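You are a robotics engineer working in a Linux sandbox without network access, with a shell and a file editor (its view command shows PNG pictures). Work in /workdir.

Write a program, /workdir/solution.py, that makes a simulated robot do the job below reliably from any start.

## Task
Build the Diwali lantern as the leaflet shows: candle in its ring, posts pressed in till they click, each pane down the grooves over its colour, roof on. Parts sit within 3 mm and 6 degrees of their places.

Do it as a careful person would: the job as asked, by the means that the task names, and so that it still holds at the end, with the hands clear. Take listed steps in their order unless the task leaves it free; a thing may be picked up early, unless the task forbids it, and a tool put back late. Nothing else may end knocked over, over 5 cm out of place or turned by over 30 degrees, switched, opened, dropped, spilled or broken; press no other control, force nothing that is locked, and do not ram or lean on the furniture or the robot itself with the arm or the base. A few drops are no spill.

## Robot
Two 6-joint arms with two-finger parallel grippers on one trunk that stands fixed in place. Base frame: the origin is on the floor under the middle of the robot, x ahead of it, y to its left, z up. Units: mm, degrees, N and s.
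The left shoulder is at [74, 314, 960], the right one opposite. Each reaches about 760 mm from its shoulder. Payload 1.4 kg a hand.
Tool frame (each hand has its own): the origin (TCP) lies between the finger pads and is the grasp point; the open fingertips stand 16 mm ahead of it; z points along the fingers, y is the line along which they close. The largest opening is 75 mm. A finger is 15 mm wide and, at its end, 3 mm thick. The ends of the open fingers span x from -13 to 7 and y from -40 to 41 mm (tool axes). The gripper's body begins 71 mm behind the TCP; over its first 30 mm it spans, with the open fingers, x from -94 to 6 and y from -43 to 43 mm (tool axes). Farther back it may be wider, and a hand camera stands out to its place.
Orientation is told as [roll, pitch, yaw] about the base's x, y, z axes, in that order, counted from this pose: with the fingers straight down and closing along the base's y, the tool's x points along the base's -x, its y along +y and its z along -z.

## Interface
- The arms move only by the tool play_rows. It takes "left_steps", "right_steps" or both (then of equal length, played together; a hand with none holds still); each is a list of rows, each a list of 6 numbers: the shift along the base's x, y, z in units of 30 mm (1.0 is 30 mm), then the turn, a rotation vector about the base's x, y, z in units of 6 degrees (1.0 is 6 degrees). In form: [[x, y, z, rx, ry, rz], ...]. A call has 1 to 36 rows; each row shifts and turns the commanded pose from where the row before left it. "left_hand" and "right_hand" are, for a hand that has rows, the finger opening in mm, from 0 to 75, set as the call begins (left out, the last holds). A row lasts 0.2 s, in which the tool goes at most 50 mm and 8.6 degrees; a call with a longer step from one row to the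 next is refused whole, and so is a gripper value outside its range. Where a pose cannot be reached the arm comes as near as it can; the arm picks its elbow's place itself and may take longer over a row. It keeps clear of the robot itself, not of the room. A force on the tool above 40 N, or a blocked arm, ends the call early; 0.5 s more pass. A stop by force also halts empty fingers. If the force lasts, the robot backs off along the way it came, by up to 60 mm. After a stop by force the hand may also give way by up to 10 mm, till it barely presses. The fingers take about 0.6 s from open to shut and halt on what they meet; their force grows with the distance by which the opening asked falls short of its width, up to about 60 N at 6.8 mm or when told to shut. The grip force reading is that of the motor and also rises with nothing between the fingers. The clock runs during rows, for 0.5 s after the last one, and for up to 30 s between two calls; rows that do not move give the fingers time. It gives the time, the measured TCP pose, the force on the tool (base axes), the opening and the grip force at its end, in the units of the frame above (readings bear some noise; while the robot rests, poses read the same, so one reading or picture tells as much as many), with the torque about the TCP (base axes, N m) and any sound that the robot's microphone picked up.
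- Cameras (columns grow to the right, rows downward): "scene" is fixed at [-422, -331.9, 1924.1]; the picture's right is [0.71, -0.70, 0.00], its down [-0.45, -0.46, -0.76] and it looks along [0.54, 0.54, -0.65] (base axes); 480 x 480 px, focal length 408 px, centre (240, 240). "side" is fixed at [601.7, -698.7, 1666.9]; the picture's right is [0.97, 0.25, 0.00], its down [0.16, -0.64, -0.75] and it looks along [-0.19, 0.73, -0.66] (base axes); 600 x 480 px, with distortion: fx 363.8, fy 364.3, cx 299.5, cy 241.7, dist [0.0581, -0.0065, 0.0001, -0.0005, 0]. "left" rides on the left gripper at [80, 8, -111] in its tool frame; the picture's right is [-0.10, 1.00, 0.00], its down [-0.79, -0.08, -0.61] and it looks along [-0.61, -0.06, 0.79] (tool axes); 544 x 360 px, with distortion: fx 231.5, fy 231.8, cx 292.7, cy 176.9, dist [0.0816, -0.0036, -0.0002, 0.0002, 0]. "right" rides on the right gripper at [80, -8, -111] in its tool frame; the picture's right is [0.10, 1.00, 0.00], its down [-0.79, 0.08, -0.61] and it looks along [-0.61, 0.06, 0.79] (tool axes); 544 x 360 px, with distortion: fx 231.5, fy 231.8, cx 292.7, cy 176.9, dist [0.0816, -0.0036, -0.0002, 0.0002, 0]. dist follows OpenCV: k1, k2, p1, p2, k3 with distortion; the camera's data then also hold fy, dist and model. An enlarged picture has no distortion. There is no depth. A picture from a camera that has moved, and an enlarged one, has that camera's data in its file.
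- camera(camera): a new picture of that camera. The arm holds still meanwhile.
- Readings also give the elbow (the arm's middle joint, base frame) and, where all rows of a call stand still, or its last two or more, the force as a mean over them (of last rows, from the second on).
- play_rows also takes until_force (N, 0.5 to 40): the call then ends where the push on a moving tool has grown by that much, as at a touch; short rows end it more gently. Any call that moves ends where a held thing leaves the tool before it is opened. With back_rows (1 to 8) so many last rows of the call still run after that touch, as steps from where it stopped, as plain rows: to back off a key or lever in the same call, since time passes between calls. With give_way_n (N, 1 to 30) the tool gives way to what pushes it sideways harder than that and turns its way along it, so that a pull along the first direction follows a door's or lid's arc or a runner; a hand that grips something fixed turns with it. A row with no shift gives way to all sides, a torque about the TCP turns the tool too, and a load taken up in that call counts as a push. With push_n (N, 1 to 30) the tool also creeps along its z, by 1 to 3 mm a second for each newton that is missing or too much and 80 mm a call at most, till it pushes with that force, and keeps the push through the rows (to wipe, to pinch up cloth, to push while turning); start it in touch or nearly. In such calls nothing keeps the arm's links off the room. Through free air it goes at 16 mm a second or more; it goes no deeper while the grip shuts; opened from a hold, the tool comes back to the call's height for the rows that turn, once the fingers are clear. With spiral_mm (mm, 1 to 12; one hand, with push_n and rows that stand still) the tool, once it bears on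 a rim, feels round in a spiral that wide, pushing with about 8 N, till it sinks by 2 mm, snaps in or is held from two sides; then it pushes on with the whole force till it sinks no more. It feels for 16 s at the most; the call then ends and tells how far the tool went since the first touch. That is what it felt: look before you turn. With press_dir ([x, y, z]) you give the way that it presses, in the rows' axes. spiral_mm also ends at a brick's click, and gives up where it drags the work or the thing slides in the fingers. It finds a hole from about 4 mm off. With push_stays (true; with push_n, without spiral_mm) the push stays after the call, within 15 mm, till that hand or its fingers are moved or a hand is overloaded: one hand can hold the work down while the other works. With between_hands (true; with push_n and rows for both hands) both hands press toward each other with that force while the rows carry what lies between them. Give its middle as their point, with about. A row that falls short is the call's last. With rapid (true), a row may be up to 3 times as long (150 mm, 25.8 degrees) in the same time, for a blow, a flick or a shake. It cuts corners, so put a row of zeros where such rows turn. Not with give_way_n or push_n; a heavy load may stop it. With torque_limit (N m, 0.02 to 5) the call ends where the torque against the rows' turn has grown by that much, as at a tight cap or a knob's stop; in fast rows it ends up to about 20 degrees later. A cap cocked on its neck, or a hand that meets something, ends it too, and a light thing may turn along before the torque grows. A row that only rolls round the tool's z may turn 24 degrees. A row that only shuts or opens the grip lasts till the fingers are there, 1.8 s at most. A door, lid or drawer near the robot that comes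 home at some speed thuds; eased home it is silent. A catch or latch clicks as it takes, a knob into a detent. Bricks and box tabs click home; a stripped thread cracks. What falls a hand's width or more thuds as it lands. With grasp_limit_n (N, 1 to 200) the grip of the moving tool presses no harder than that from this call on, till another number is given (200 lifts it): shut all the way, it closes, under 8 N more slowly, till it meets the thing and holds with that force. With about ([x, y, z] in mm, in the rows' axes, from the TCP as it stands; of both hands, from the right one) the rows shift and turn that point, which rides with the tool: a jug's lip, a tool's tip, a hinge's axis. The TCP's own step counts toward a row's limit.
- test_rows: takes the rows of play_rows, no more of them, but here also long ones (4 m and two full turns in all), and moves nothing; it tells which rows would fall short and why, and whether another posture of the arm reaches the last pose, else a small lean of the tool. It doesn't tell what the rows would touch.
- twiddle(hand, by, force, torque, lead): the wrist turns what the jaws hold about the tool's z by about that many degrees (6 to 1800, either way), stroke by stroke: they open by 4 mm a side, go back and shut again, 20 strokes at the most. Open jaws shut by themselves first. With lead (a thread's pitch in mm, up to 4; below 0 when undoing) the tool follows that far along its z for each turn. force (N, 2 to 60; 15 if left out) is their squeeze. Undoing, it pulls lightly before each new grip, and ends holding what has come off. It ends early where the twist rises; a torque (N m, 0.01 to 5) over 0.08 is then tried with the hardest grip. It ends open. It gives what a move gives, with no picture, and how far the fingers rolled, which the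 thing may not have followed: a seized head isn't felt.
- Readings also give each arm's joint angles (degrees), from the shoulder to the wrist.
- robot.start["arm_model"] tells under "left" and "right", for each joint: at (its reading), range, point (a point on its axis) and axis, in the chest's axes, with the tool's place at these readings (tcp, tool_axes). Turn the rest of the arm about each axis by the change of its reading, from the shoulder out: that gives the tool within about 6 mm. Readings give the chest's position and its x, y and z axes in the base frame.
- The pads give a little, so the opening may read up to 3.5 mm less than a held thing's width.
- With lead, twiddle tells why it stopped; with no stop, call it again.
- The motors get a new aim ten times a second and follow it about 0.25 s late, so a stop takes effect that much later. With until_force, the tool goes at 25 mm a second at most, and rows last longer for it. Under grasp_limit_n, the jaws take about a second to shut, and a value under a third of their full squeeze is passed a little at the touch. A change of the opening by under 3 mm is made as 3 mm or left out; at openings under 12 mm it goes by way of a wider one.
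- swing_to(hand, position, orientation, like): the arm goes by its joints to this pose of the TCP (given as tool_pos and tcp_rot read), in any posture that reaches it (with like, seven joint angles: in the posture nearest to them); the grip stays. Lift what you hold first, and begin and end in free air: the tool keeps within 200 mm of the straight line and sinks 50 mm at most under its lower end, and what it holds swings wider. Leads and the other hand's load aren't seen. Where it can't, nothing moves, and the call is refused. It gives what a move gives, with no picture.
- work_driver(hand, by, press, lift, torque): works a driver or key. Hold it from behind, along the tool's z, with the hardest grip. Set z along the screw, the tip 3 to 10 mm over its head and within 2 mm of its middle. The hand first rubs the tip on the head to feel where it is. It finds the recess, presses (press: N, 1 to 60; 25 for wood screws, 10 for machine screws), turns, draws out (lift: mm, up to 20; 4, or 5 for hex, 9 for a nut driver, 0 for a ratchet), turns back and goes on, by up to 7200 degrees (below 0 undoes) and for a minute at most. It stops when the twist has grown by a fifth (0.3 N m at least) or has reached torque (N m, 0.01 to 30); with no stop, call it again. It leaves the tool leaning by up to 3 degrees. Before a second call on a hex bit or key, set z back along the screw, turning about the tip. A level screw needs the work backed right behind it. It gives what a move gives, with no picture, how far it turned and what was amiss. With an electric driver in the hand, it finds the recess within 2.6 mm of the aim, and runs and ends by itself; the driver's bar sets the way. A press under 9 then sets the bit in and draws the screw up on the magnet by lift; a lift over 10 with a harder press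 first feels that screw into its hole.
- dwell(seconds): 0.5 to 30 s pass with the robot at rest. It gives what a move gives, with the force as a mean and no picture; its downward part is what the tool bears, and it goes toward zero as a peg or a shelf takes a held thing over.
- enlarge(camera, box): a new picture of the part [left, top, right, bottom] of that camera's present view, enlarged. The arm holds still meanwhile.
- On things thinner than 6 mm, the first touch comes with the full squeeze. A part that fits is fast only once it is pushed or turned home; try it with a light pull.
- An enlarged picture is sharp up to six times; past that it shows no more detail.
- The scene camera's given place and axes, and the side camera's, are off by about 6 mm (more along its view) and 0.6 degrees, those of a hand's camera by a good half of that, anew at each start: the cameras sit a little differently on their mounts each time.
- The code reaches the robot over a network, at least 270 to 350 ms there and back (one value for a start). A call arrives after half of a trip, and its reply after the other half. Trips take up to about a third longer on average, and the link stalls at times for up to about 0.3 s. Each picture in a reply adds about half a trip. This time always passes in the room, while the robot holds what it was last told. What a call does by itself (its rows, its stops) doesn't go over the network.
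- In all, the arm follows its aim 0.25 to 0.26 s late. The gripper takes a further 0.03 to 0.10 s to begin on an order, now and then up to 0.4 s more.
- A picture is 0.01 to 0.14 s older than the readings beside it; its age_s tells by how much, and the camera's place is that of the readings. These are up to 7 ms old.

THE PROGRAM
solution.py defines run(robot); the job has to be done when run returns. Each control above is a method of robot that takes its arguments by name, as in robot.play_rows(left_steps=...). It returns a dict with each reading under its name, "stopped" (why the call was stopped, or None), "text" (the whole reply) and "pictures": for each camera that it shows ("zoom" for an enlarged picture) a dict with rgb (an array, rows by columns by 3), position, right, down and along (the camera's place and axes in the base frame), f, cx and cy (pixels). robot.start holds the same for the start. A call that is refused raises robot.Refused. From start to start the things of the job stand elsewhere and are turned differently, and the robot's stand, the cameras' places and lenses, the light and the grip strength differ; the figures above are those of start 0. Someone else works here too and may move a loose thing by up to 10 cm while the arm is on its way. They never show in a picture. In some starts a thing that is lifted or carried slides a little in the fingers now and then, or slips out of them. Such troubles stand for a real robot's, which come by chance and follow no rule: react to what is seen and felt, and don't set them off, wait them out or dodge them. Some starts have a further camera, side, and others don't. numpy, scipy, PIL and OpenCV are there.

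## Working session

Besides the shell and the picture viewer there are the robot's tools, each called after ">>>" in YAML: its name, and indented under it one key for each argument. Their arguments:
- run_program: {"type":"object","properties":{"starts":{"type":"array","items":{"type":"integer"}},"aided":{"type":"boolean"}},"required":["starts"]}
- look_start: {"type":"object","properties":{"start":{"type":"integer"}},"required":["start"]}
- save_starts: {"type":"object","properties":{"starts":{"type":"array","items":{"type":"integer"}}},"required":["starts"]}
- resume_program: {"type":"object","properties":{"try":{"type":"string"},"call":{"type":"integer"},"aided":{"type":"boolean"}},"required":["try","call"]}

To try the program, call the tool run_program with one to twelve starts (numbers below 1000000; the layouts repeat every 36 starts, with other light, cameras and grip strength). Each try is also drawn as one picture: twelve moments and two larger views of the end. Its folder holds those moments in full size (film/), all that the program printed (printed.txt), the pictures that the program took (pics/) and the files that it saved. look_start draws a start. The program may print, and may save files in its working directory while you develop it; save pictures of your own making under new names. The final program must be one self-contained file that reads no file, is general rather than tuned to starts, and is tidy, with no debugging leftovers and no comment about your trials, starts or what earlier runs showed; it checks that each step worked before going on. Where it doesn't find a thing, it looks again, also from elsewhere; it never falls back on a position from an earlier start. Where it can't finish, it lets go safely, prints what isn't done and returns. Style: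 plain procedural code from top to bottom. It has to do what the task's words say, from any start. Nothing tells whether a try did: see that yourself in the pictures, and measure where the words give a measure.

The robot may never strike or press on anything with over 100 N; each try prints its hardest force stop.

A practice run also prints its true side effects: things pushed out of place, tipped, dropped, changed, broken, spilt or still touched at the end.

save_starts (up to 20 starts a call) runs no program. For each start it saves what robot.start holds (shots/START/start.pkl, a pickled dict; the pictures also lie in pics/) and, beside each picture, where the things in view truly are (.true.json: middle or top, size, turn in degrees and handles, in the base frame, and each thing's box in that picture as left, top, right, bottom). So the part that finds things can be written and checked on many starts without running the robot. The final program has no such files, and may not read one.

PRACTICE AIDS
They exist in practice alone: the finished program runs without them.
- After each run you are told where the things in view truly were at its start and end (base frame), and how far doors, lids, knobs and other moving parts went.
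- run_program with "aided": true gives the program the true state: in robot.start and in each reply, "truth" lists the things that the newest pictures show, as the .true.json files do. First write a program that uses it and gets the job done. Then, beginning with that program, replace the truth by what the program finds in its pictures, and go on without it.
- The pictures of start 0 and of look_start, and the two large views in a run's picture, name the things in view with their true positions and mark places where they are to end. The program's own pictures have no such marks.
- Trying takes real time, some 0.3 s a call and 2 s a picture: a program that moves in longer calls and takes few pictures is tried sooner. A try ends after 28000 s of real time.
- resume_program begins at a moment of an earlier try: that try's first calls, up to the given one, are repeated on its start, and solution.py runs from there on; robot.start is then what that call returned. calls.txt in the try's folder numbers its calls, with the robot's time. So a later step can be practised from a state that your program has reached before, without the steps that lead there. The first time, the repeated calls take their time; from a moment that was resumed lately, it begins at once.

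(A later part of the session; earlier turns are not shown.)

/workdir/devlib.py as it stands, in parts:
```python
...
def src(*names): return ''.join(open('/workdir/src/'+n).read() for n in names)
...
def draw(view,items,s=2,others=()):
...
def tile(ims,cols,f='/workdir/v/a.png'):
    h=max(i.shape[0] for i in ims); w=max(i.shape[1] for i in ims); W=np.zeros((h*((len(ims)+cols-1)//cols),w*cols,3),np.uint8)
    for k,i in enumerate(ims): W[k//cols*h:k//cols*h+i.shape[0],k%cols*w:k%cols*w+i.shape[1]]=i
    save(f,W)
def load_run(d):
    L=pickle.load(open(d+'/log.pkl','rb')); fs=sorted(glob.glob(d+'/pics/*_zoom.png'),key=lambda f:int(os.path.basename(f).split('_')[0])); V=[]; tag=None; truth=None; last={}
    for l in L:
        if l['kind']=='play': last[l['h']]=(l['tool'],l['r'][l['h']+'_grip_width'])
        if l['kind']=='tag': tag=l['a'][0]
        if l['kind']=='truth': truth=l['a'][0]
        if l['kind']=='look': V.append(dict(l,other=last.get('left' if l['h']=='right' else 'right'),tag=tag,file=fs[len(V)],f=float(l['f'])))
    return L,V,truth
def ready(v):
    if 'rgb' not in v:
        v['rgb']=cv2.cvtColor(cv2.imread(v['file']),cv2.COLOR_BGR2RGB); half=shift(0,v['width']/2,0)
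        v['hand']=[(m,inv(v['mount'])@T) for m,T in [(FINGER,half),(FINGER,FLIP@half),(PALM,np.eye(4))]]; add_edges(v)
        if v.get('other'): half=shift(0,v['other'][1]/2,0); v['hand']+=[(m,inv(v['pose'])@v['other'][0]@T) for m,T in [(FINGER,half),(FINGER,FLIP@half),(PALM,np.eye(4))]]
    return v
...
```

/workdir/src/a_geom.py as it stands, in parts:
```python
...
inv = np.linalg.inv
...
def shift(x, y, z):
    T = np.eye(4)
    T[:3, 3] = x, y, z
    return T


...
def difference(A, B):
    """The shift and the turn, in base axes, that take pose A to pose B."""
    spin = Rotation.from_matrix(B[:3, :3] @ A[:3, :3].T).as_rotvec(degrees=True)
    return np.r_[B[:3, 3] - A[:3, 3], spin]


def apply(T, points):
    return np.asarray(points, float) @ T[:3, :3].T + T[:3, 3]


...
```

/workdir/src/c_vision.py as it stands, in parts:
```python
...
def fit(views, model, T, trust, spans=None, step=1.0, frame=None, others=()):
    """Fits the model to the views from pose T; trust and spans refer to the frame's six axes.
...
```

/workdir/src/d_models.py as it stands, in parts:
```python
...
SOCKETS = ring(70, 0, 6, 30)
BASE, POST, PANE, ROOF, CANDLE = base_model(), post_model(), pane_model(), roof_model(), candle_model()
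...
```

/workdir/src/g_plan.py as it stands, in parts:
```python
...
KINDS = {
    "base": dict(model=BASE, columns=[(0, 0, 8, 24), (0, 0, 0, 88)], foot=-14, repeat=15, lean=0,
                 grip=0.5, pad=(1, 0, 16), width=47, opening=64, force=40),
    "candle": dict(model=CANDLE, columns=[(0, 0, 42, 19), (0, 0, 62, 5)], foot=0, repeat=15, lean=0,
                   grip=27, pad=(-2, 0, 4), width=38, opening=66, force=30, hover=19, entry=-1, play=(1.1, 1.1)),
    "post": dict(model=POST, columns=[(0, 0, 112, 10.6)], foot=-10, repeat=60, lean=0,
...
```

```bash
cd /workdir; cat src/i_survey.py src/j_job.py src/z_dbg.py mk.sh show.py t51.py t67.py; ls runs
```

```text
# ---------------------------------------------------------------- survey

def sight_base(robot, hand, B):
    """Looks at the base from five very different postures. Returns the sightings."""
    b, poses, sightings = B[:3, 3], [], []
    for distance in range(300, 600, 45):
        tried = [viewpoint(hand, b, bearing(hand, b) + d, tilt, distance, roll)
                 for d, tilt, roll in itertools.product((-35, -18, 0, 18, 35), (5, 20, 35), (-12, 12))]
        poses += [T for T in tried if slack(hand, T, columns_of([])) > 8 and T[2, 3] > b[2] + 180]
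        if distance > 300 and len(poses) > 16:
            break
    else:
        return []
    Q = np.array([inverse(hand, T) for T in poses])
    chosen = [norm(Q - Q.mean(0), axis=1).argmax()]
    while len(chosen) < 5:
        chosen.append(np.min([norm(Q - Q[k], axis=1) for k in chosen], 0).argmax())
    for k in sorted(chosen, key=lambda k: Q[k, 5]):
        move(robot, hand, [poses[k]])
        view = look(robot, hand, b + ring(115, 0, 8))
        T = find_base(view, [b[2]])
        if T is not None:
            T, _, spread = fit([view], BASE, T, [15, 15, 15, 4, 4, 4])
            sightings.append((hand, view["q"], inv(view["pose"]) @ T, spread))
            b = T[:3, 3]
    return sightings


def get_bearings(robot):
    """Calibrates the cameras on the fingers and the arms on the base. Returns the base's pose, or None."""
    B, sightings = None, []
    for hand in HANDS:
        travel(robot, hand, parking(hand))
    for hand, side in HANDS.items():
        mounted, seen = False, []
        for x, y, heading, tilt in ((330, 200, -25, 15), (290, 130, -15, 0), (370, 200, -35, 10), (300, 260, -50, 5), (400, 100, -30, 20)):
            move(robot, hand, [shift(x, y * side, 1005) @ pointing(heading * side, tilt)])
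            mounted = mounted or fit_mount(look(robot, hand, apply(tool(hand), [(0, 50, 20), (0, -50, 20), (0, 0, -15)])), hand)
            view = look(robot, hand)
            view["white"] = ARMS[hand]["white"] = white_of(view)
            B = find_base(view, range(700, 850, 35)) if B is None else B
            if mounted and B is not None:
                seen = sight_base(robot, hand, B)
                B = B if len(seen) > 2 else None
            if len(seen) > 2:
                break
        travel(robot, hand, parking(hand))
        if len(seen) < 3:
            return None
        sightings += seen
    return calibrate(sightings)


def look_around(robot, hand, spots, count, tried):
    """Takes wide pictures from the poses that together show these spots best, away from the views tried."""
    columns, eyes, poses, shown = columns_of(standing_parts()), [], [], []
    z = max(spots[0, 2] + 270, columns[:, 2].max() + 70)
    for x, y, heading, tilt in itertools.product(range(240, 600, 60), range(0, 560, 70), range(-90, 91, 30), (0, 12, 24)):
        T = shift(x, y * HANDS[hand], z) @ pointing(heading, tilt)
        if slack(hand, T, columns) > 10 and (ARMS[OTHER[hand]]["load"] is None or hands_apart(T, tool(OTHER[hand])) > 90):
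            camera = T @ ARMS[hand]["mount"]
            c = apply(inv(camera), [spots, spots + (0, 0, 125)])
            inside = (abs(c[..., 0]) < 0.9 * c[..., 2]) & (abs(c[..., 1] + 0.35 * c[..., 2]) < 0.38 * c[..., 2])
            shown.append(inside.all(0) / norm(c[0], axis=1))
            eyes.append(camera[:3, 3])
            poses.append(T)
    need, fresh, chosen, views = np.ones(len(spots)), np.ones(len(poses)), [], []
    for view in tried:
        fresh[norm(eyes - view["pose"][:3, 3], axis=1) < 50] *= 0.3
    for _ in range(count):
        k = (fresh * (shown @ need)).argmax()
        need[shown[k] > 0] *= 0.35
        fresh[norm(eyes - eyes[k], axis=1) < 70] *= 0.3
        chosen.append(poses[k])
    for T in sorted(chosen, key=lambda T: yaw_of(T @ DOWN) * HANDS[hand]):
        travel(robot, hand, T)
        views.append(look(robot, hand))
        if part_of("base")["pose"] is not None:
            register(views[-1], part_of("base")["pose"])
    return views


def places_for(views, kind, board):
    """Scored places where the views may show a part of this kind standing."""
    if kind == "pane":
        return [place for colour in HUES for place in scan(views, pane_looks(colour), board, range(0, 180, 30), 4.0, 25, 5)]
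    if kind == "post":
        return scan(views, POST_LOOKS, board + 14, (30,), 3.0, 20, 12)
    if kind == "candle":
        return scan(views, CANDLE_LOOKS, board, (0,), 3.0, 30, 3)
    return scan(views, ROOF_LOOKS if kind == "roof" else BASE_LOOKS, board + 14 * (kind == "base"), range(0, 60, 10), 5.0, 60, 3)


def inspect(robot, hand, part):
    """Checks in a picture from near by that a part is at its rough pose, and measures it."""
    columns, middle = columns_of(standing_parts()), extent(part).mean(0)
    poses = [viewpoint(hand, middle, bearing(hand, middle) + d, tilt, distance)
             for d, tilt, distance in itertools.product((0, -30, 30, -60, 60), (10, 0, 20, 35), (270, 320, 380))]
    travel(robot, hand, max(poses, key=lambda T: min(slack(hand, T, columns), T[2, 3] - columns[:, 2].max() - 40, 8)))
    return check_standing(robot, hand, part, 16, 8)


def add_part(kind, pose, colour=None):
    PARTS.append({"kind": kind, "pose": pose, "seat": None, "colour": colour})
    return PARTS[-1]


def survey(robot):
    """Calibrates the robot and finds every part."""
    B = get_bearings(robot)
    for _ in range(2):
        B = get_bearings(robot) if B is None else B
    if B is None:
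        raise Trouble("the base was not found")
    base, board, views, found = add_part("base", B), B[2, 3] - 14, [], {}
    base["seat"] = np.eye(4)
    for _ in range(3):
        fresh = []
        for hand, side in HANDS.items():
            spots = np.array([(x, y * side, board) for x in range(240, 661, 30) for y in range(30, 511, 30)])
            dbg("tag", "survey")  #DBG
            fresh += look_around(robot, hand, spots, 6, views)
            dbg("tag", "x")  #DBG
            travel(robot, hand, parking(hand))
        views += fresh
        for kind in {"post", "pane", "candle", "roof"} - set(found):
            places = places_for(fresh, kind, board)
            T = lay_pattern(places, RACK if kind == "post" else ROW) if kind in FIXTURES else places[0][1] if places else None
            dbg("found", kind, T, [round(float(s), 2) for s, _ in places])  #DBG
            found.update({} if T is None else {kind: T})
        if len(found) == 4:
            break
    else:
        raise Trouble("not found: " + ", ".join({"post", "pane", "candle", "roof"} - set(found)))
    base["marks"] = marks_on(views, B)
    add_part("candle", found["candle"])
    for spot in RACK:
        add_part("post", found["post"] @ standing(*spot, 30))
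    for spot in ROW:
        T = found["pane"] @ shift(*spot)
        add_part("pane", T, colour_at(views, apply(T, PANE_FACE)))
    add_part("roof", found["roof"])
    dbg("survey", [(p["kind"], p["pose"], p["colour"]) for p in PARTS], base["marks"])  #DBG


def find_again(robot, part):
    """Looks for a part round the place where it was last known, then farther afield."""
    last, views = part["pose"], []
    board = part_of("base")["pose"][2, 3] - 14
    free = [hand for hand in HANDS if ARMS[hand]["load"] is None]
    hand = max(free, key=lambda hand: HANDS[hand] * last[1, 3])
    for reach, count in ((110, 3), (160, 4), (320, 6)):
        part["pose"] = None
        spots = [(last[0, 3] + x, last[1, 3] + y, board) for x, y in itertools.product(np.linspace(-reach, reach, 9), repeat=2)]
        dbg("tag", "again")  #DBG
        views += look_around(robot, hand, np.array(spots), count, views)
        dbg("tag", "x")  #DBG
        taken = np.array([p["pose"][:2, 3] for p in standing_parts() if p["seat"] is None or part["kind"] != "base"] + [(0, 0)])
        places = [(s, T) for s, T in places_for(views[-count:], part["kind"], board) if norm(taken - T[:2, 3], axis=1).min() > 30]
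        for _, T in sorted(places, key=lambda place: -place[0])[:3]:
            note_pose(part, T @ turn("z", 60 * round((yaw_of(last) - yaw_of(T)) / 60) * (part["kind"] == "base")))
            if inspect(robot, hand, part):
                return
    note_pose(part, last)
    raise Trouble("the %s was not found again" % part["kind"])


# ---------------------------------------------------------------- the job

def holder(part):
    return next((hand for hand in HANDS if ARMS[hand]["load"] is part), None)


def regroup(robot, trouble):
    """After a trouble: sees what the hands still hold, lifts them clear and looks for what is missing."""
    print("Trying again:", trouble.args[0])
    dbg("retry", trouble.args[0])  #DBG
    missing = list(trouble.args[1:])
    for hand, arm in ARMS.items():
        part = arm["load"]
        glide(robot, hand, [arm["q"]] * 5)
        if part is not None and (part["kind"] == "base" or not holds(hand, part)):
            note_pose(part, standing(*tool(hand)[:2, 3], part["home"][2, 3], yaw_of(tool(hand) @ inv(part["grip"]))))
            let_go(robot, hand, part)
            missing = [p for p in missing if p is not part] + [part]
        hanging = 0 if arm["load"] is None else part["grip"][2, 3] - KINDS[part["kind"]]["foot"] - 25
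        move(robot, hand, [shift(0, 0, 10) @ tool(hand), raised(hand, tool(hand), safe_height() + hanging)], 15)
    for part in missing:
        find_again(robot, part)


def persist(robot, step, *args):
    """Does a step, and does it again after mending what went wrong."""
    for _ in range(5):
        try:
            return step(robot, *args)
        except (Trouble, robot.Refused) as trouble:
            regroup(robot, trouble if isinstance(trouble, Trouble) else Trouble(str(trouble)))
    step(robot, *args)


def centre_base(robot):
    """Brings the base to the free spot beside the pane row where both arms reach all round it best."""
    base, panes = part_of("base"), [p for p in PARTS if p["kind"] == "pane"]
    row = standing(*np.mean([p["pose"][:3, 3] for p in panes], 0), yaw_of(panes[0]["pose"]))
    side = np.sign(apply(inv(row), base["pose"][:3, 3])[1])
    spots = apply(row, [(x, y * side, 0) for x in range(-85, 86, 5) for y in range(130, 260, 3)])[:, :2]
    keep = {"post": 130, "pane": 147, "candle": 125, "roof": 185}
    crowding = np.max([keep[p["kind"]] - norm(spots - p["pose"][:2, 3], axis=1) for p in PARTS if p is not base], 0)
    spot = spots[(norm(spots - (340, 0), axis=1) + 10 * np.maximum(crowding, 0)).argmin()]
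    yaw = bearing("right", spot) - 5
    if norm(spot - base["pose"][:2, 3]) > 10 or abs(wrap(yaw - yaw_of(base["pose"]), 60)) > 7:
        move_base(robot, standing(*spot, 0, yaw))


def seat_for(part):
    """The free seat that the part is to take: for posts the farthest from the arm first, for panes the nearest."""
    base = part_of("base")
    if part["kind"] in ("candle", "roof"):
        return shift(0, 0, 103 if part["kind"] == "roof" else 0)
    if part["kind"] == "post":
        seats = [shift(*socket) for socket in SOCKETS]
    else:
        seats = [turn("z", 60 * k) @ shift(60.62, 0, 0) for k in range(6) if base["marks"][k] == part["colour"]]
    seats = [T for T in seats if all(p["seat"] is None or norm(p["seat"][:3, 3] - T[:3, 3]) > 5 for p in PARTS)]
    if not seats:
        raise Trouble("there is no free place for a %s pane" % part["colour"])
    shoulder = (60, 300 * np.sign(part.get("home", part["pose"])[1, 3] - base["pose"][1, 3]))
    seats.sort(key=lambda T: norm((base["pose"] @ T)[:2, 3] - shoulder))
    return seats[-1 if part["kind"] == "post" else 0]


def fit_part(robot, part):
    seat = seat_for(part)
    put_in(robot, holder(part) or pick_up(robot, part, seat), part, seat)


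def put_back(robot, hand):
    """Sets what the hand holds down where it was taken from."""
    part = ARMS[hand]["load"]
    way = way_out(hand, part["kind"], part["home"], part["grip"], (0, 35), columns_of(standing_parts()))[0]
    move(robot, hand, [raised(hand, tool(hand), way[2][2, 3]), way[2], way[1]])
    land(robot, hand, way[0], 25, free=False)
    part["pose"] = part["home"]
    let_go(robot, hand, part)


def run(robot):
    wake(robot)
    dbg("truth", robot.start.get("truth"))  #DBG
    try:
        survey(robot)
        persist(robot, centre_base)
        for kind in ("candle", "post", "pane", "roof"):
            for part in sorted((p for p in PARTS if p["kind"] == kind), key=lambda p: p["pose"][0, 3] - 0.3 * p["pose"][1, 3]):
                persist(robot, fit_part, part)
        print("The lantern is built.")
    except (Trouble, robot.Refused) as trouble:
        left = [p["kind"] for p in PARTS if p["seat"] is None]
        print("Stopped: %s. Not done: %s." % (trouble.args[0], ", ".join(left) or "all of the lantern"))
    finally:  #DBG
        dump()  #DBG
    for hand in HANDS:
        if ARMS[hand]["load"] is not None:
            put_back(robot, hand)
    for hand in HANDS:
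        travel(robot, hand, parking(hand))
    dump()  #DBG


LOG = []
def dbg(kind, *a):
    if kind == 'play':
        h, r = a; LOG.append(dict(kind=kind, h=h, cmd=ARMS[h]['command'].copy(), tool=tool(h), r={k: v for k, v in r.items() if k not in ('pictures','truth')}))
    elif kind == 'look':
        h, v = a; v['id'] = sum(l['kind'] == 'look' for l in LOG)
        LOG.append(dict(kind=kind, h=h, width=ARMS[h]['width'], mount=ARMS[h]['mount'].copy(), **{k: np.copy(v[k]) for k in ('pose', 'f', 'q', 'centre', 'id')}))
    else:
        LOG.append(dict(kind=kind, a=a))


def dump():
    import pickle
    pickle.dump(LOG, open('log.pkl', 'wb'))
#!/bin/bash
cd /workdir; cat src/[a-j]_*.py $1 src/z_dbg.py > solution.py; python -c "import solution" && wc -l solution.py
import sys,pickle,numpy as np,glob
np.set_printoptions(precision=1,suppress=True,linewidth=200)
exec(open('/workdir/src/a_geom.py').read())
d=sorted(glob.glob('/workdir/runs/'+sys.argv[1]+'*'))[0]; kinds=sys.argv[2].split(',') if len(sys.argv)>2 else None
L=pickle.load(open(d+'/log.pkl','rb')); n=0
def f(a):
    if isinstance(a,np.ndarray) and a.shape==(4,4): return 'P(%.1f %.1f %.1f y%.1f l%.1f)'%(*a[:3,3],yaw_of(a),lean_of(a))
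    if isinstance(a,np.ndarray): return str(a.round(2)) if a.size<20 else '[%d rms %.2f]'%(a.size,np.sqrt((a**2).mean()))
    if isinstance(a,float): return '%.2f'%a
    return str(a)[:200]
lo,hi=(int(sys.argv[3]),int(sys.argv[4])) if len(sys.argv)>4 else (0,10**9)
for l in L:
    k=l['kind']
    if k in('play','look'): n+=1
    if not lo<=n<=hi: continue
    if k=='play':
        r=l['r']; h=l['h']
        if (kinds and 'play' in kinds) or r['stopped'] or 'heard' in r['text'] or 'out of reach' in r['text']:
            print(n,'play',h,'t%.0f'%r['time_s'],l['tool'][:3,3],'F',np.array(r[h+'_ft_force']),'w',r[h+'_grip_width'],r['stopped'],[x for x in r['text'].splitlines() if x.startswith('heard') or 'out of reach' in x])
    elif k=='look':
        if kinds and 'look' in kinds: print(n,'look',l['h'],l['id'])
    elif k not in('truth','tag') and (not kinds or k in kinds or 'all' in kinds): print(n,k,*[f(a) for a in l['a']])
exec(open('devlib.py').read()); exec(src('a_geom.py','b_arm.py','c_vision.py','d_models.py','e_find.py','g_plan.py','z_dbg.py'))
d=sorted(glob.glob('runs/'+sys.argv[1]+'*'))[0]; L,V,truth=load_run(d); M={l['a'][1]:l['a'] for l in L if l['kind']=='measure'}; ims=[]
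for i in map(int,sys.argv[2:]):
    v=ready(V[i]); m=M[i]; K=KINDS[m[0]]['model']; s=6
    im=draw(v,[(K,m[2])],s); 
    p,dd=visible(v,BASE,m[3],[(K,m[2])])
    for q in project(v,apply(m[3],p)): cv2.circle(im,tuple(((q+.5)*s-.5).round().astype(int).tolist()),1,(255,0,0),-1)
    uv=project(v,np.vstack([apply(m[3],ring(30,0,12)),apply(m[2],ring(22,45,12))]))*s; a=np.maximum(uv.min(0),0).astype(int); b=uv.max(0).astype(int)
    c=im[a[1]:b[1],a[0]:b[0]]; c=(255*(c/255)**.6).astype(np.uint8); k=750/max(c.shape); ims.append(cv2.resize(c,None,fx=k,fy=k,interpolation=cv2.INTER_AREA))
tile(ims,2)
import pickle,glob,numpy as np,sys
np.set_printoptions(precision=1,suppress=True,linewidth=220)
exec(open('src/a_geom.py').read())
kind=sys.argv[1]; g=lambda m:[a for a in m['a'] if np.shape(a)==(6,)][0][:3]
for r in sys.argv[2:]:
  for d in sorted(glob.glob('runs/'+r+'*')):
    try: L=pickle.load(open(d+'/log.pkl','rb'))
    except: continue
    for i,l in enumerate(L):
        if l['kind']=='entry' and l['a'][0]==kind:
            f=[x for x in L[:i] if x['kind']=='fused'][-1]; m=[x for x in L[:i] if x['kind']=='measure'][-2:]; p=[x for x in L[:i] if x['kind']=='play'][-2:]
            h=p[1]['h']; dd=difference(p[0]['tool'],p[1]['tool']); yaw=yaw_of(m[0]['a'][2]); R=turn('z',-yaw)[:3,:3]
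            sp=L[i+2]['a'][2][:3] if i+2<len(L) and L[i+2]['kind']=='spiral' else None
            print(d[5:],h[0],'%4.1f'%l['a'][1],'x',f['a'][1][[0,1,3,4,5]],'near',g(m[0]),'far',g(m[1]),'drift',R@dd[:3],R@dd[3:],'F%.1f'%p[1]['r'][h+'_ft_force'][2],'sp',None if sp is None else R@sp)
003_start0
004_start0
005_start0
005_start4
006_start0
006_start19
006_start26
006_start6
007_start6
008_start19
008_start6
009_start4
009_start6
010_start6
011_start0
011_start11
011_start15
011_start25
011_start27
011_start29
011_start3
011_start7
012_start27
013_start0
014_start0
015_start0
016_start0
017_start0
018_start0
019_start0
020_start13
020_start15
020_start25
020_start27
020_start29
020_start4
021_start13
021_start15
021_start25
021_start27
021_start29
021_start31
021_start4
021_start8
022_start15
022_start25
023_start1
023_start2
024_start2
025_start2
026_start1
026_start10
026_start12
026_start2
026_start5
026_start9
```

```bash
cd /workdir; python t67.py pane 026 | cut -c1-230; python t51.py 026_start1 159 160 200 201
```

```text
026_start1 l -0.0 x [ 0.6 -0.1  0.3  0.2  0.3] near [  0.6  -0.1 122. ] far [ -2.3  -0.7 121.3] drift [ -0.3   0.3 -23. ] [ 0.   0.1 -0.1] F0.3 sp None
026_start1 r -0.4 x [-0.4  0.8  0.1  0.1  0.1] near [ -0.3   0.8 119.7] far [ -0.5   0.9 119.8] drift [  1.   -0.  -21.2] [-0.2 -0.3  0. ] F0.7 sp None
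026_start1 r  3.6 x [ 0.7 -0.7 -0.3  0.1  0. ] near [  0.8  -0.9 119.7] far [  0.6  -0.4 119.3] drift [ -0.5   0.1 -16.9] [ 0.3 -0.2 -0.4] F2.2 sp None
026_start1 r -1.1 x [ 0.6  0.4  0.2  0.3 -0.2] near [  0.4   0.3 119.5] far [  0.5   0.5 119.3] drift [ -0.2  -0.  -21.5] [-0.1 -0.1  0. ] F0.5 sp None
026_start1 r -1.0 x [ 1.1 -0.2  0.1 -0.  -0.1] near [  1.4  -0.2 123.4] far [  0.9  -0.1 123.6] drift [ -0.7   0.3 -25.5] [-0.1  0.1 -0.2] F0.8 sp None
026_start1 r 10.6 x [-0.2 -0.9 -0.1 -0.2 -0.1] near [ -0.3  -0.9 122.1] far [  6.   -2.  121.8] drift [ -0.8   0.7 -12.4] [ 0.3 -0.8 -0.1] F4.4 sp None
026_start1 r 11.1 x [0.5 0.7 0.  0.1 0.2] near [  0.5   0.6 123.6] far [  6.8  -0.3 123.1] drift [ -0.2   0.1 -13.4] [ 0.2 -0.9 -0.1] F3.6 sp None
026_start1 r 12.4 x [ 0.6  1.1  0.  -0.1 -0.1] near [  0.6   1.1 122.5] far [  7.    0.2 121.8] drift [  0.2   1.6 -11.1] [ 0.1 -0.9  0.2] F4.4 sp None
026_start1 r  9.2 x [ 0.1 -0.3 -0.  -0.1 -0.6] near [  0.1  -0.3 121.6] far [  5.8  -1.5 121.5] drift [ -1.3   0.7 -13.3] [ 0.1 -1.  -0. ] F1.6 sp None
026_start1 r  9.8 x [-0.   1.3  0.2 -0.5  0.3] near [  0.4   1.3 123.7] far [ -0.7   1.7 122.9] drift [ -1.5  -0.2 -15. ] [-0.  -0.8 -0.1] F2.3 sp None
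026_start1 r 12.4 x [-0.   0.9 -0.   0.5  0.3] near [  0.2   0.9 121.2] far [ -0.6   1.2 120.6] drift [ -0.6   0.6 -10. ] [ 0.1 -1.5 -0. ] F4.7 sp None
026_start1 r 12.8 x [ 0.2  1.4 -0.4 -0.3 -0.4] near [  0.4   1.3 120.3] far [ -0.4   1.8 119.6] drift [ 0.8  0.3 -8.6] [ 0.4 -1.   0. ] F3.7 sp None
026_start1 r 12.3 x [-0.1 -0.   0.2 -0.4  0.2] near [  0.3   0.  117.4] far [ -0.8   0.2 116.9] drift [-1.   1.4 -6.3] [ 0.1 -1.   0.1] F3.1 sp None
026_start1 r  9.6 x [-0.5 -0.7  0.  -0.3 -0.2] near [ -0.1  -0.7 120.1] far [ -1.3  -0.3 119.3] drift [ -1.    0.7 -11.8] [ 0.  -0.6 -0.2] F1.1 sp None
026_start1 r 10.3 x [-0.7 -0.8  0.3 -0.4  0.1] near [ -0.2  -0.8 118.1] far [ -1.4  -0.6 117.8] drift [-0.7  0.5 -9.1] [ 0.1 -0.7 -0.2] F2.9 sp None
026_start1 r 11.5 x [-0.7  0.8  0.1  0.1 -0. ] near [ -0.1   0.8 121.2] far [ -1.5   1.1 120.7] drift [ -0.5   0.2 -11.1] [ 0.1 -1.1 -0.1] F4.6 sp None
026_start1 r 10.8 x [-0.2 -1.5  0.2 -0.2  0.2] near [  0.2  -1.4 120.1] far [ -0.7  -1.2 119.7] drift [ -0.7   0.9 -10.6] [ 0.  -0.6  0.2] F3.3 sp None
026_start1 r  9.7 x [ 0.6  0.1 -0.1  0.2 -0.1] near [  1.2   0.1 120.5] far [ -0.1   0.5 119.7] drift [ -2.1   0.7 -12.1] [ 0.  -0.6 -0.1] F3.5 sp None
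026_start1 r 11.5 x [-0.6  0.2 -0.3 -0.2  0.4] near [ -0.    0.2 120.2] far [ -1.3   0.5 119.6] drift [ -0.8   0.7 -10. ] [ 0.3 -0.9 -0.1] F4.1 sp None
026_start1 r 11.6 x [-1.1  0.5  0.2 -0.1  0.2] near [ -0.4   0.6 119.9] far [ -1.9   0.8 119.4] drift [-0.1  0.1 -9.7] [ 0.  -1.  -0.1] F4.6 sp None
026_start1 r 12.4 x [ 0.7 -1.7 -0.1  0.  -0. ] near [  1.2  -1.7 120.4] far [  0.2  -1.7 120.3] drift [-0.6  2.2 -9.3] [ 0.5 -1.2  0.3] F3.6 sp None
026_start1 r  9.8 x [-0.2 -0.3 -0.  -0.2  0.1] near [  0.3  -0.3 123.3] far [ -0.6  -0.1 123. ] drift [ -1.3   0.6 -14.8] [ 0.1 -0.5 -0. ] F3.1 sp None
026_start1 r  9.1 x [-0.1 -1.  -0.1 -0.7 -0.3] near [  0.2  -1.  121.2] far [ -0.8  -0.6 120.4] drift [ -0.8   0.8 -13.2] [ 0.3 -0.6 -0.1] F2.1 sp None
026_start1 r  9.8 x [-0.2 -0.4  0.  -0.2  0. ] near [  0.2  -0.4 120.1] far [ -0.9   0.1 119.3] drift [ -0.5   1.  -11.5] [ 0.1 -0.5 -0.2] F3.1 sp None
026_start1 r 11.8 x [ 0.2  0.9 -0.2 -0.6  0.1] near [  0.7   0.9 124.7] far [ -0.5   1.3 123.8] drift [ -1.5   0.2 -14.1] [ 0.1 -1.1 -0.2] F5.1 sp None
026_start1 r  9.7 x [-0.  -1.2 -0.1 -0.3 -0.1] near [  0.7  -1.1 121.4] far [ -0.8  -1.  121. ] drift [ -0.9   1.2 -13.2] [ 0.2 -0.4 -0.1] F2.5 sp None
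026_start1 r 11.8 x [-0.4  0.6 -0.2 -0.3 -0.1] near [  0.3   0.6 122.1] far [ -1.    0.8 121.6] drift [ -0.7  -0.5 -11.7] [ 0.3 -0.8 -0. ] F3.1 sp None
026_start1 r 10.2 x [ 0.4 -0.2 -0.  -0.1  0.7] near [  0.8  -0.2 122. ] far [ -0.   -0.  121.6] drift [ -1.5   0.2 -13.2] [ 0.  -0.5 -0.2] F2.5 sp None
026_start1 r  9.7 x [-0.2 -0.3 -0.2 -0.1 -0. ] near [ -0.1  -0.4 119. ] far [ -0.6  -0.  118.5] drift [ -0.    0.8 -10.4] [ 0.3 -0.3 -0.2] F3.2 sp None
026_start2 r -2.8 x [-0.3  0.9 -0.2 -0.1 -0.1] near [ -0.1   0.9 122. ] far [ -0.4   0.4 122. ] drift [ -0.4  -0.4 -26.1] [ 0.1 -0.  -0.1] F0.8 sp None
026_start2 r  3.1 x [ 0.   1.7  0.2  0.  -0.1] near [  0.1   1.7 118.2] far [  0.1   1.6 118.3] drift [  0.7  -1.3 -16.2] [-0.1  0.  -0. ] F0.1 sp None
026_start2 r  1.4 x [-0.   0.9  0.2 -0.2  0.9] near [ -0.2   0.9 123.2] far [ -0.4   0.5 122.6] drift [  0.1   0.2 -22.4] [-0.1  0.  -0.1] F1.5 sp None
026_start2 r -0.2 x [ 0.7 -0.2 -0.1  0.1  0. ] near [  0.7  -0.3 121. ] far [  0.5  -0.2 120.8] drift [  0.3   0.5 -22.2] [0.1 0.1 0. ] F1.2 sp None
026_start2 r  2.6 x [ 0.4 -0.6 -0.1  0.2  0. ] near [  0.5  -0.6 120.2] far [  0.2  -0.3 120.1] drift [ -0.2   1.5 -18.5] [ 0.1 -0.1  0. ] F0.8 sp None
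026_start2 r -0.8 x [ 0.1  1.   0.1 -0.1  0.1] near [  0.1   0.9 121. ] far [  0.3   1.4 121. ] drift [  0.   -0.1 -22.8] [-0.2  0.2 -0.1] F0.4 sp None
026_start5 r -1.0 x [ 0.5  0.  -0.2 -0.2 -0.3] near [  0.7   0.  119.5] far [ -0.5   0.6 120.3] drift [  0.3   0.5 -21.7] [-0.3  0.  -0.1] F-0.5 sp None
026_start5 r -1.1 x [ 0.3 -0.9 -0.3 -0.  -0.2] near [  0.3  -0.9 122.5] far [  0.2  -0.9 122.3] drift [  0.2   1.  -24.5] [0.3 0.  0. ] F0.2 sp None
026_start5 r  0.3 x [-0.5  0.3 -0.1  0.2 -0.2] near [ -0.1   0.2 119.7] far [ -1.1   0.4 119.9] drift [  0.7   0.1 -20.8] [0.1 0.1 0.1] F1.3 sp None
026_start5 r  0.1 x [ 0.2 -0.9  0.  -0.1  0. ] near [  0.2  -0.9 119.3] far [  0.4  -0.9 119.3] drift [  0.2   1.  -20.2] [ 0.2 -0.   0.1] F1.2 sp None
026_start5 r  2.0 x [ 0.8 -0.1 -0.1  0.  -0. ] near [  1.   -0.1 116.9] far [  1.2  -0.4 117.3] drift [  0.6  -0.8 -16.2] [-0.1  0.1 -0.2] F-1.2 sp None
026_start5 r  0.9 x [-0.3 -1.1 -0.1  0.1 -0.1] near [ -0.7  -1.1 119.3] far [ -0.2  -1.2 118.9] drift [  1.   -0.4 -19. ] [ 0.1  0.1 -0.1] F1.6 sp None
026_start9 r  1.4 x [ 0.2  0.5  0.5 -0.1  0.2] near [  0.3   0.5 122.3] far [  0.    0.7 122.4] drift [ -0.3   0.3 -21.9] [-0.1  0.1 -0. ] F0.7 sp None
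026_start9 r  2.7 x [ 0.4  0.9  0.1  0.3 -0.1] near [  0.5   0.9 119.6] far [  0.2   0.9 119.5] drift [  0.1  -0.3 -17.9] [0.  0.1 0. ] F0.9 sp None
026_start9 r  0.1 x [ 0.4  0.6  0.1  0.3 -0.2] near [  0.5   0.6 121.4] far [  0.2   0.5 121.6] drift [ -0.8   0.4 -22.6] [-0.  0. -0.] F0.9 sp None
026_start9 r -1.9 x [ 0.4  0.3 -0.1  0.3  0. ] near [  0.6   0.2 119.1] far [  0.1   0.3 119.2] drift [  0.4  -0.3 -22.3] [0.3 0.3 0. ] F1.0 sp None
026_start9 r  1.1 x [ 0.3  1.6  0.6 -0.1  0.1] near [  0.4   1.6 121.5] far [  0.3   1.5 121.6] drift [ -0.5  -0.3 -21.6] [-0.4  0.1 -0.1] F0.9 sp None
026_start9 r 13.4 x [-0.3  0.6  0.  -0.1 -0.1] near [ -0.2   0.6 122.9] far [ -0.1   1.  123.2] drift [ -2.5   0.1 -10.5] [ 0.1 -0.7 -0.1] F6.3 sp None
026_start9 r -1.7 x [ 0.3  0.1 -0.6 -0.1  0.2] near [  0.1   0.1 117.1] far [  0.5   0.1 116.8] drift [ -0.    0.2 -19.5] [-0.2  0.4 -0.1] F0.6 sp None
```

View /workdir/v/a.png

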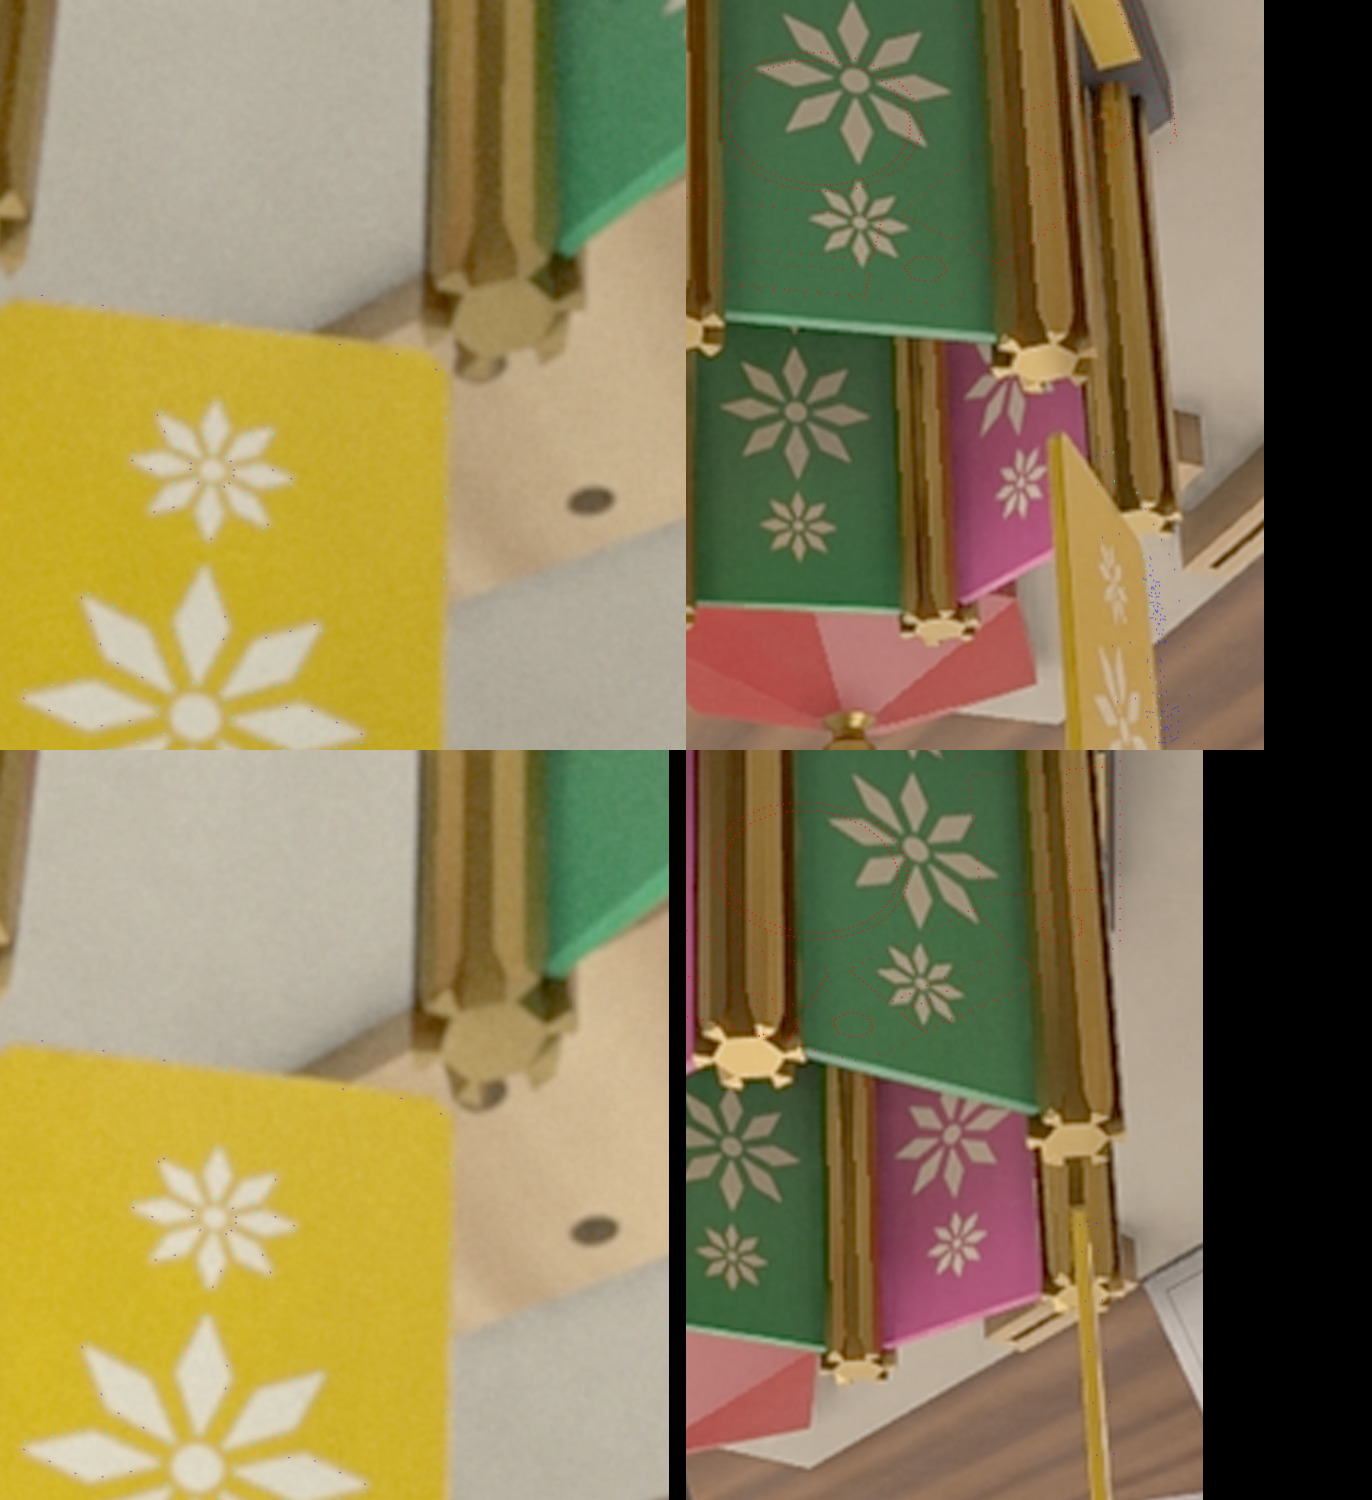

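```bash
cd /workdir; cat devlib.py; cat > t68.py <<'E'
exec(open('devlib.py').read()); exec(src('a_geom.py','b_arm.py','c_vision.py','d_models.py','e_find.py','g_plan.py','z_dbg.py'))
d=sorted(glob.glob('runs/'+sys.argv[1]+'*'))[0]; L,V,truth=load_run(d); M={l['a'][1]:l['a'] for l in L if l['kind']=='measure'}; ims=[]
for i in map(int,sys.argv[2:]):
    v=ready(V[i]); m=M[i]; K=KINDS[m[0]]['model']; s=4
    B=m[3]; posts=[(POST,B@shift(*k)) for k in SOCKETS]
    im=draw(v,[(K,m[2])]+posts,s)
    for k,(mod,T) in enumerate(posts):
        others=[p for j,p in enumerate(posts) if j!=k]+[(K,m[2])]
        T2,sh,_=fit([v],POST,T,[0.3,0.3,0.3,3,3,5],[0,0,0,2,2,6],0.7,others=others)
        print(i,k,'%.2f'%sh,(apply(inv(B)@T2,(0,0,112))-apply(inv(B)@T,(0,0,112))).round(1),difference(T,T2)[3:].round(1))
    print('pane',apply(inv(B),m[2][:3,3]).round(1))
    ims.append(im)
tile(ims,1)
E
python t68.py 026_start1 200 201; grep -A30 -i "true\|at its end" runs/026_start1/*.txt | head -5; ls runs/026_start1
```

```text
import sys,json,pickle,glob,os
def src(*names): return ''.join(open('/workdir/src/'+n).read() for n in names)
def view_from(f):
    f=f.replace('.png',''); j=json.load(open(f+'.json')); rgb=cv2.cvtColor(cv2.imread(f+'.png'),cv2.COLOR_BGR2RGB)
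    if 'dist' in j:
        K=np.array([[j['f'],0,j['cx']],[0,j['fy'],j['cy']],[0,0,1]]); K2=K.copy(); K2[1,1]=K[0,0]; rgb=cv2.undistort(rgb,K,np.array(j['dist']),None,K2)
    T=np.eye(4); u,_,v=np.linalg.svd(np.array([j['right'],j['down'],j['along']]).T); T[:3,:3]=u@v; T[:3,3]=j['position']
    V=dict(rgb=rgb,pose=T,f=j['f'],centre=np.array([j['cx'],j['cy']]),hand=[]); add_edges(V); return V
def draw(view,items,s=2,others=()):
    im=cv2.resize(view['rgb'],None,fx=s,fy=s,interpolation=cv2.INTER_CUBIC)
    for m,T,*col in items:
        p,d=visible(view,m,T,others)
        if not len(p): continue
        uv,n=outline(view,T,p,d); g,c=nearest_edges(view,uv,n,1.5)
        for q,nn,gg,cc in zip(uv,n,g,c):
            t=np.array([nn[1],-nn[0]])*1.5/s; a,b=[tuple((((q+k*t)+.5)*s*16-8).astype(int).tolist()) for k in(-1,1)]
            cv2.line(im,a,b,col[0] if col else ((0,255,255) if abs(gg)<1 and cc>.2 else (0,0,255)),1,cv2.LINE_AA,4)
    return im
def save(f,im): cv2.imwrite(f,cv2.cvtColor(np.clip(im,0,255).astype(np.uint8),cv2.COLOR_RGB2BGR))
def tile(ims,cols,f='/workdir/v/a.png'):
    h=max(i.shape[0] for i in ims); w=max(i.shape[1] for i in ims); W=np.zeros((h*((len(ims)+cols-1)//cols),w*cols,3),np.uint8)
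    for k,i in enumerate(ims): W[k//cols*h:k//cols*h+i.shape[0],k%cols*w:k%cols*w+i.shape[1]]=i
    save(f,W)
def load_run(d):
    L=pickle.load(open(d+'/log.pkl','rb')); fs=sorted(glob.glob(d+'/pics/*_zoom.png'),key=lambda f:int(os.path.basename(f).split('_')[0])); V=[]; tag=None; truth=None; last={}
    for l in L:
        if l['kind']=='play': last[l['h']]=(l['tool'],l['r'][l['h']+'_grip_width'])
        if l['kind']=='tag': tag=l['a'][0]
        if l['kind']=='truth': truth=l['a'][0]
        if l['kind']=='look': V.append(dict(l,other=last.get('left' if l['h']=='right' else 'right'),tag=tag,file=fs[len(V)],f=float(l['f'])))
    return L,V,truth
def ready(v):
    if 'rgb' not in v:
        v['rgb']=cv2.cvtColor(cv2.imread(v['file']),cv2.COLOR_BGR2RGB); half=shift(0,v['width']/2,0)
        v['hand']=[(m,inv(v['mount'])@T) for m,T in [(FINGER,half),(FINGER,FLIP@half),(PALM,np.eye(4))]]; add_edges(v)
        if v.get('other'): half=shift(0,v['other'][1]/2,0); v['hand']+=[(m,inv(v['pose'])@v['other'][0]@T) for m,T in [(FINGER,half),(FINGER,FLIP@half),(PALM,np.eye(4))]]
    return v
def pairs(kind,runs,every=1):
    out=[]
    for r in runs:
      for d in sorted(glob.glob('runs/'+r+'*')):
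        L,V,truth=load_run(d); M=[l['a'] for l in L if l['kind']=='measure']
        todo=[(a,b) for a,b in zip(M[::2],M[1::2]) if a[0]==kind and min(a[5],b[5])>.5 and b[4]>.4][::every]
        for a,b in todo:
            out.append(dict(run=d,ids=(a[1],b[1]),views=[dict(ready(dict(V[m[1]])),pose=inv(m[3])@V[m[1]]['pose']) for m in (a,b)],T=inv(a[3])@a[2],T0=inv(a[3])@a[2]))
            for v in out[-1]['views']: del v['field']
    return out
def things(t,n): return sorted([x for x in t if n in x['name']],key=lambda t:t['centre'])
def paramfit(fn,p,items,rounds=4,prior=2.0,trust=(15,15,15,4,4,4),radius=0.7):
    """items: dicts with views (list), T"""
    from scipy.spatial import cKDTree
    p=dict(p); names=list(p)
    for r in range(rounds):
        M=fn(**p); D=[]
        for n in names:
            S=fn(**dict(p,**{n:p[n]+1e-3}))['samples']; key=lambda s:np.c_[s[:,:3],abs(s[:,3:6])]
            dd,i=cKDTree(key(S)).query(key(M['samples'])); D.append(np.where(dd[:,None]<.06,(S[i,:3]-M['samples'][:,:3])/1e-3,0))
        tree=cKDTree(M['samples'][:,:6]); H=np.eye(len(names))/prior**2; g=np.zeros(len(names)); sh=[]
        for it in items:
            tr=np.array(it.get('trust',trust),float)
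            it['T'],s,_=fit(it['views'],M,it['T'],tr,others=it.get('others',())); T=it['T']; sh.append(s); it['share']=s; A=0;b=0
            for v in it['views']:
                pts,dirs=visible(v,M,T,it.get('others',()))
                if len(pts)<5: continue
                idx=tree.query(np.c_[pts,dirs])[1]; uv,n=outline(v,T,pts,dirs); px=v['f']/norm(apply(T,pts.mean(0))-v['pose'][:3,3])
                gap,c=nearest_edges(v,uv,n,max(radius*px,1.5)); sc=max(.5*radius*px,.6); w=.25*c/(1+(gap/sc)**2)**2/sc**2
                J=[((project(v,apply(T@N,pts))-uv)*n).sum(1)/.01 for N in pose_of(.01*np.eye(6))]+[((project(v,apply(T,pts+.01*d[idx]))-uv)*n).sum(1)/.01 for d in D]
                J=np.array(J).T; A=A+J.T@(J*w[:,None]); b=b+J.T@(w*gap)
            if np.ndim(A)==0: continue
            K=A[6:,:6]@inv(A[:6,:6]+np.diag(1/tr**2)); H+=A[6:,6:]-K@A[:6,6:]; g+=b[6:]-K@b[:6]
        dx=np.linalg.solve(H,g)*1.3
        for n,d in zip(names,dx): p[n]+=d
        print(' '.join('%s=%.2f'%(n,p[n]) for n in names),'share %.2f'%np.mean(sh))
    print('sd',np.sqrt(np.diag(inv(H))).round(2)); return p
200 0 0.67 [-0. -0.  0.] [ 0.   0.  -0.1]
200 1 0.00 [0. 0. 0.] [0. 0. 0.]
200 2 0.00 [0. 0. 0.] [0. 0. 0.]
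200 3 0.00 [0. 0. 0.] [0. 0. 0.]
200 4 0.00 [0. 0. 0.] [0. 0. 0.]
200 5 0.66 [ 0. -0. -0.] [ 0.   0.  -0.4]
pane [ 61.1   1.3 123.7]
201 0 0.51 [-1.8  5.4 -0.2] [-1.6 -2.3  2.5]
201 1 0.56 [-0.8  4.8 -0.1] [-1.7 -1.7  1.5]
201 2 0.36 [-1.   1.3 -0.1] [-0.2 -0.7  3.6]
201 3 0.21 [ 2.8  4.9 -0.2] [-2.8 -0.6 -2.7]
201 4 0.25 [-3.2 -1.2 -0. ] [ 1.5 -0.8 -0.1]
201 5 0.33 [-2.   1.3 -0. ] [ 0.1 -1.2  1.8]
pane [ 59.9   1.7 122.9]
calls.txt
film
film.png
log.pkl
pics
printed.txt
solution.py
```

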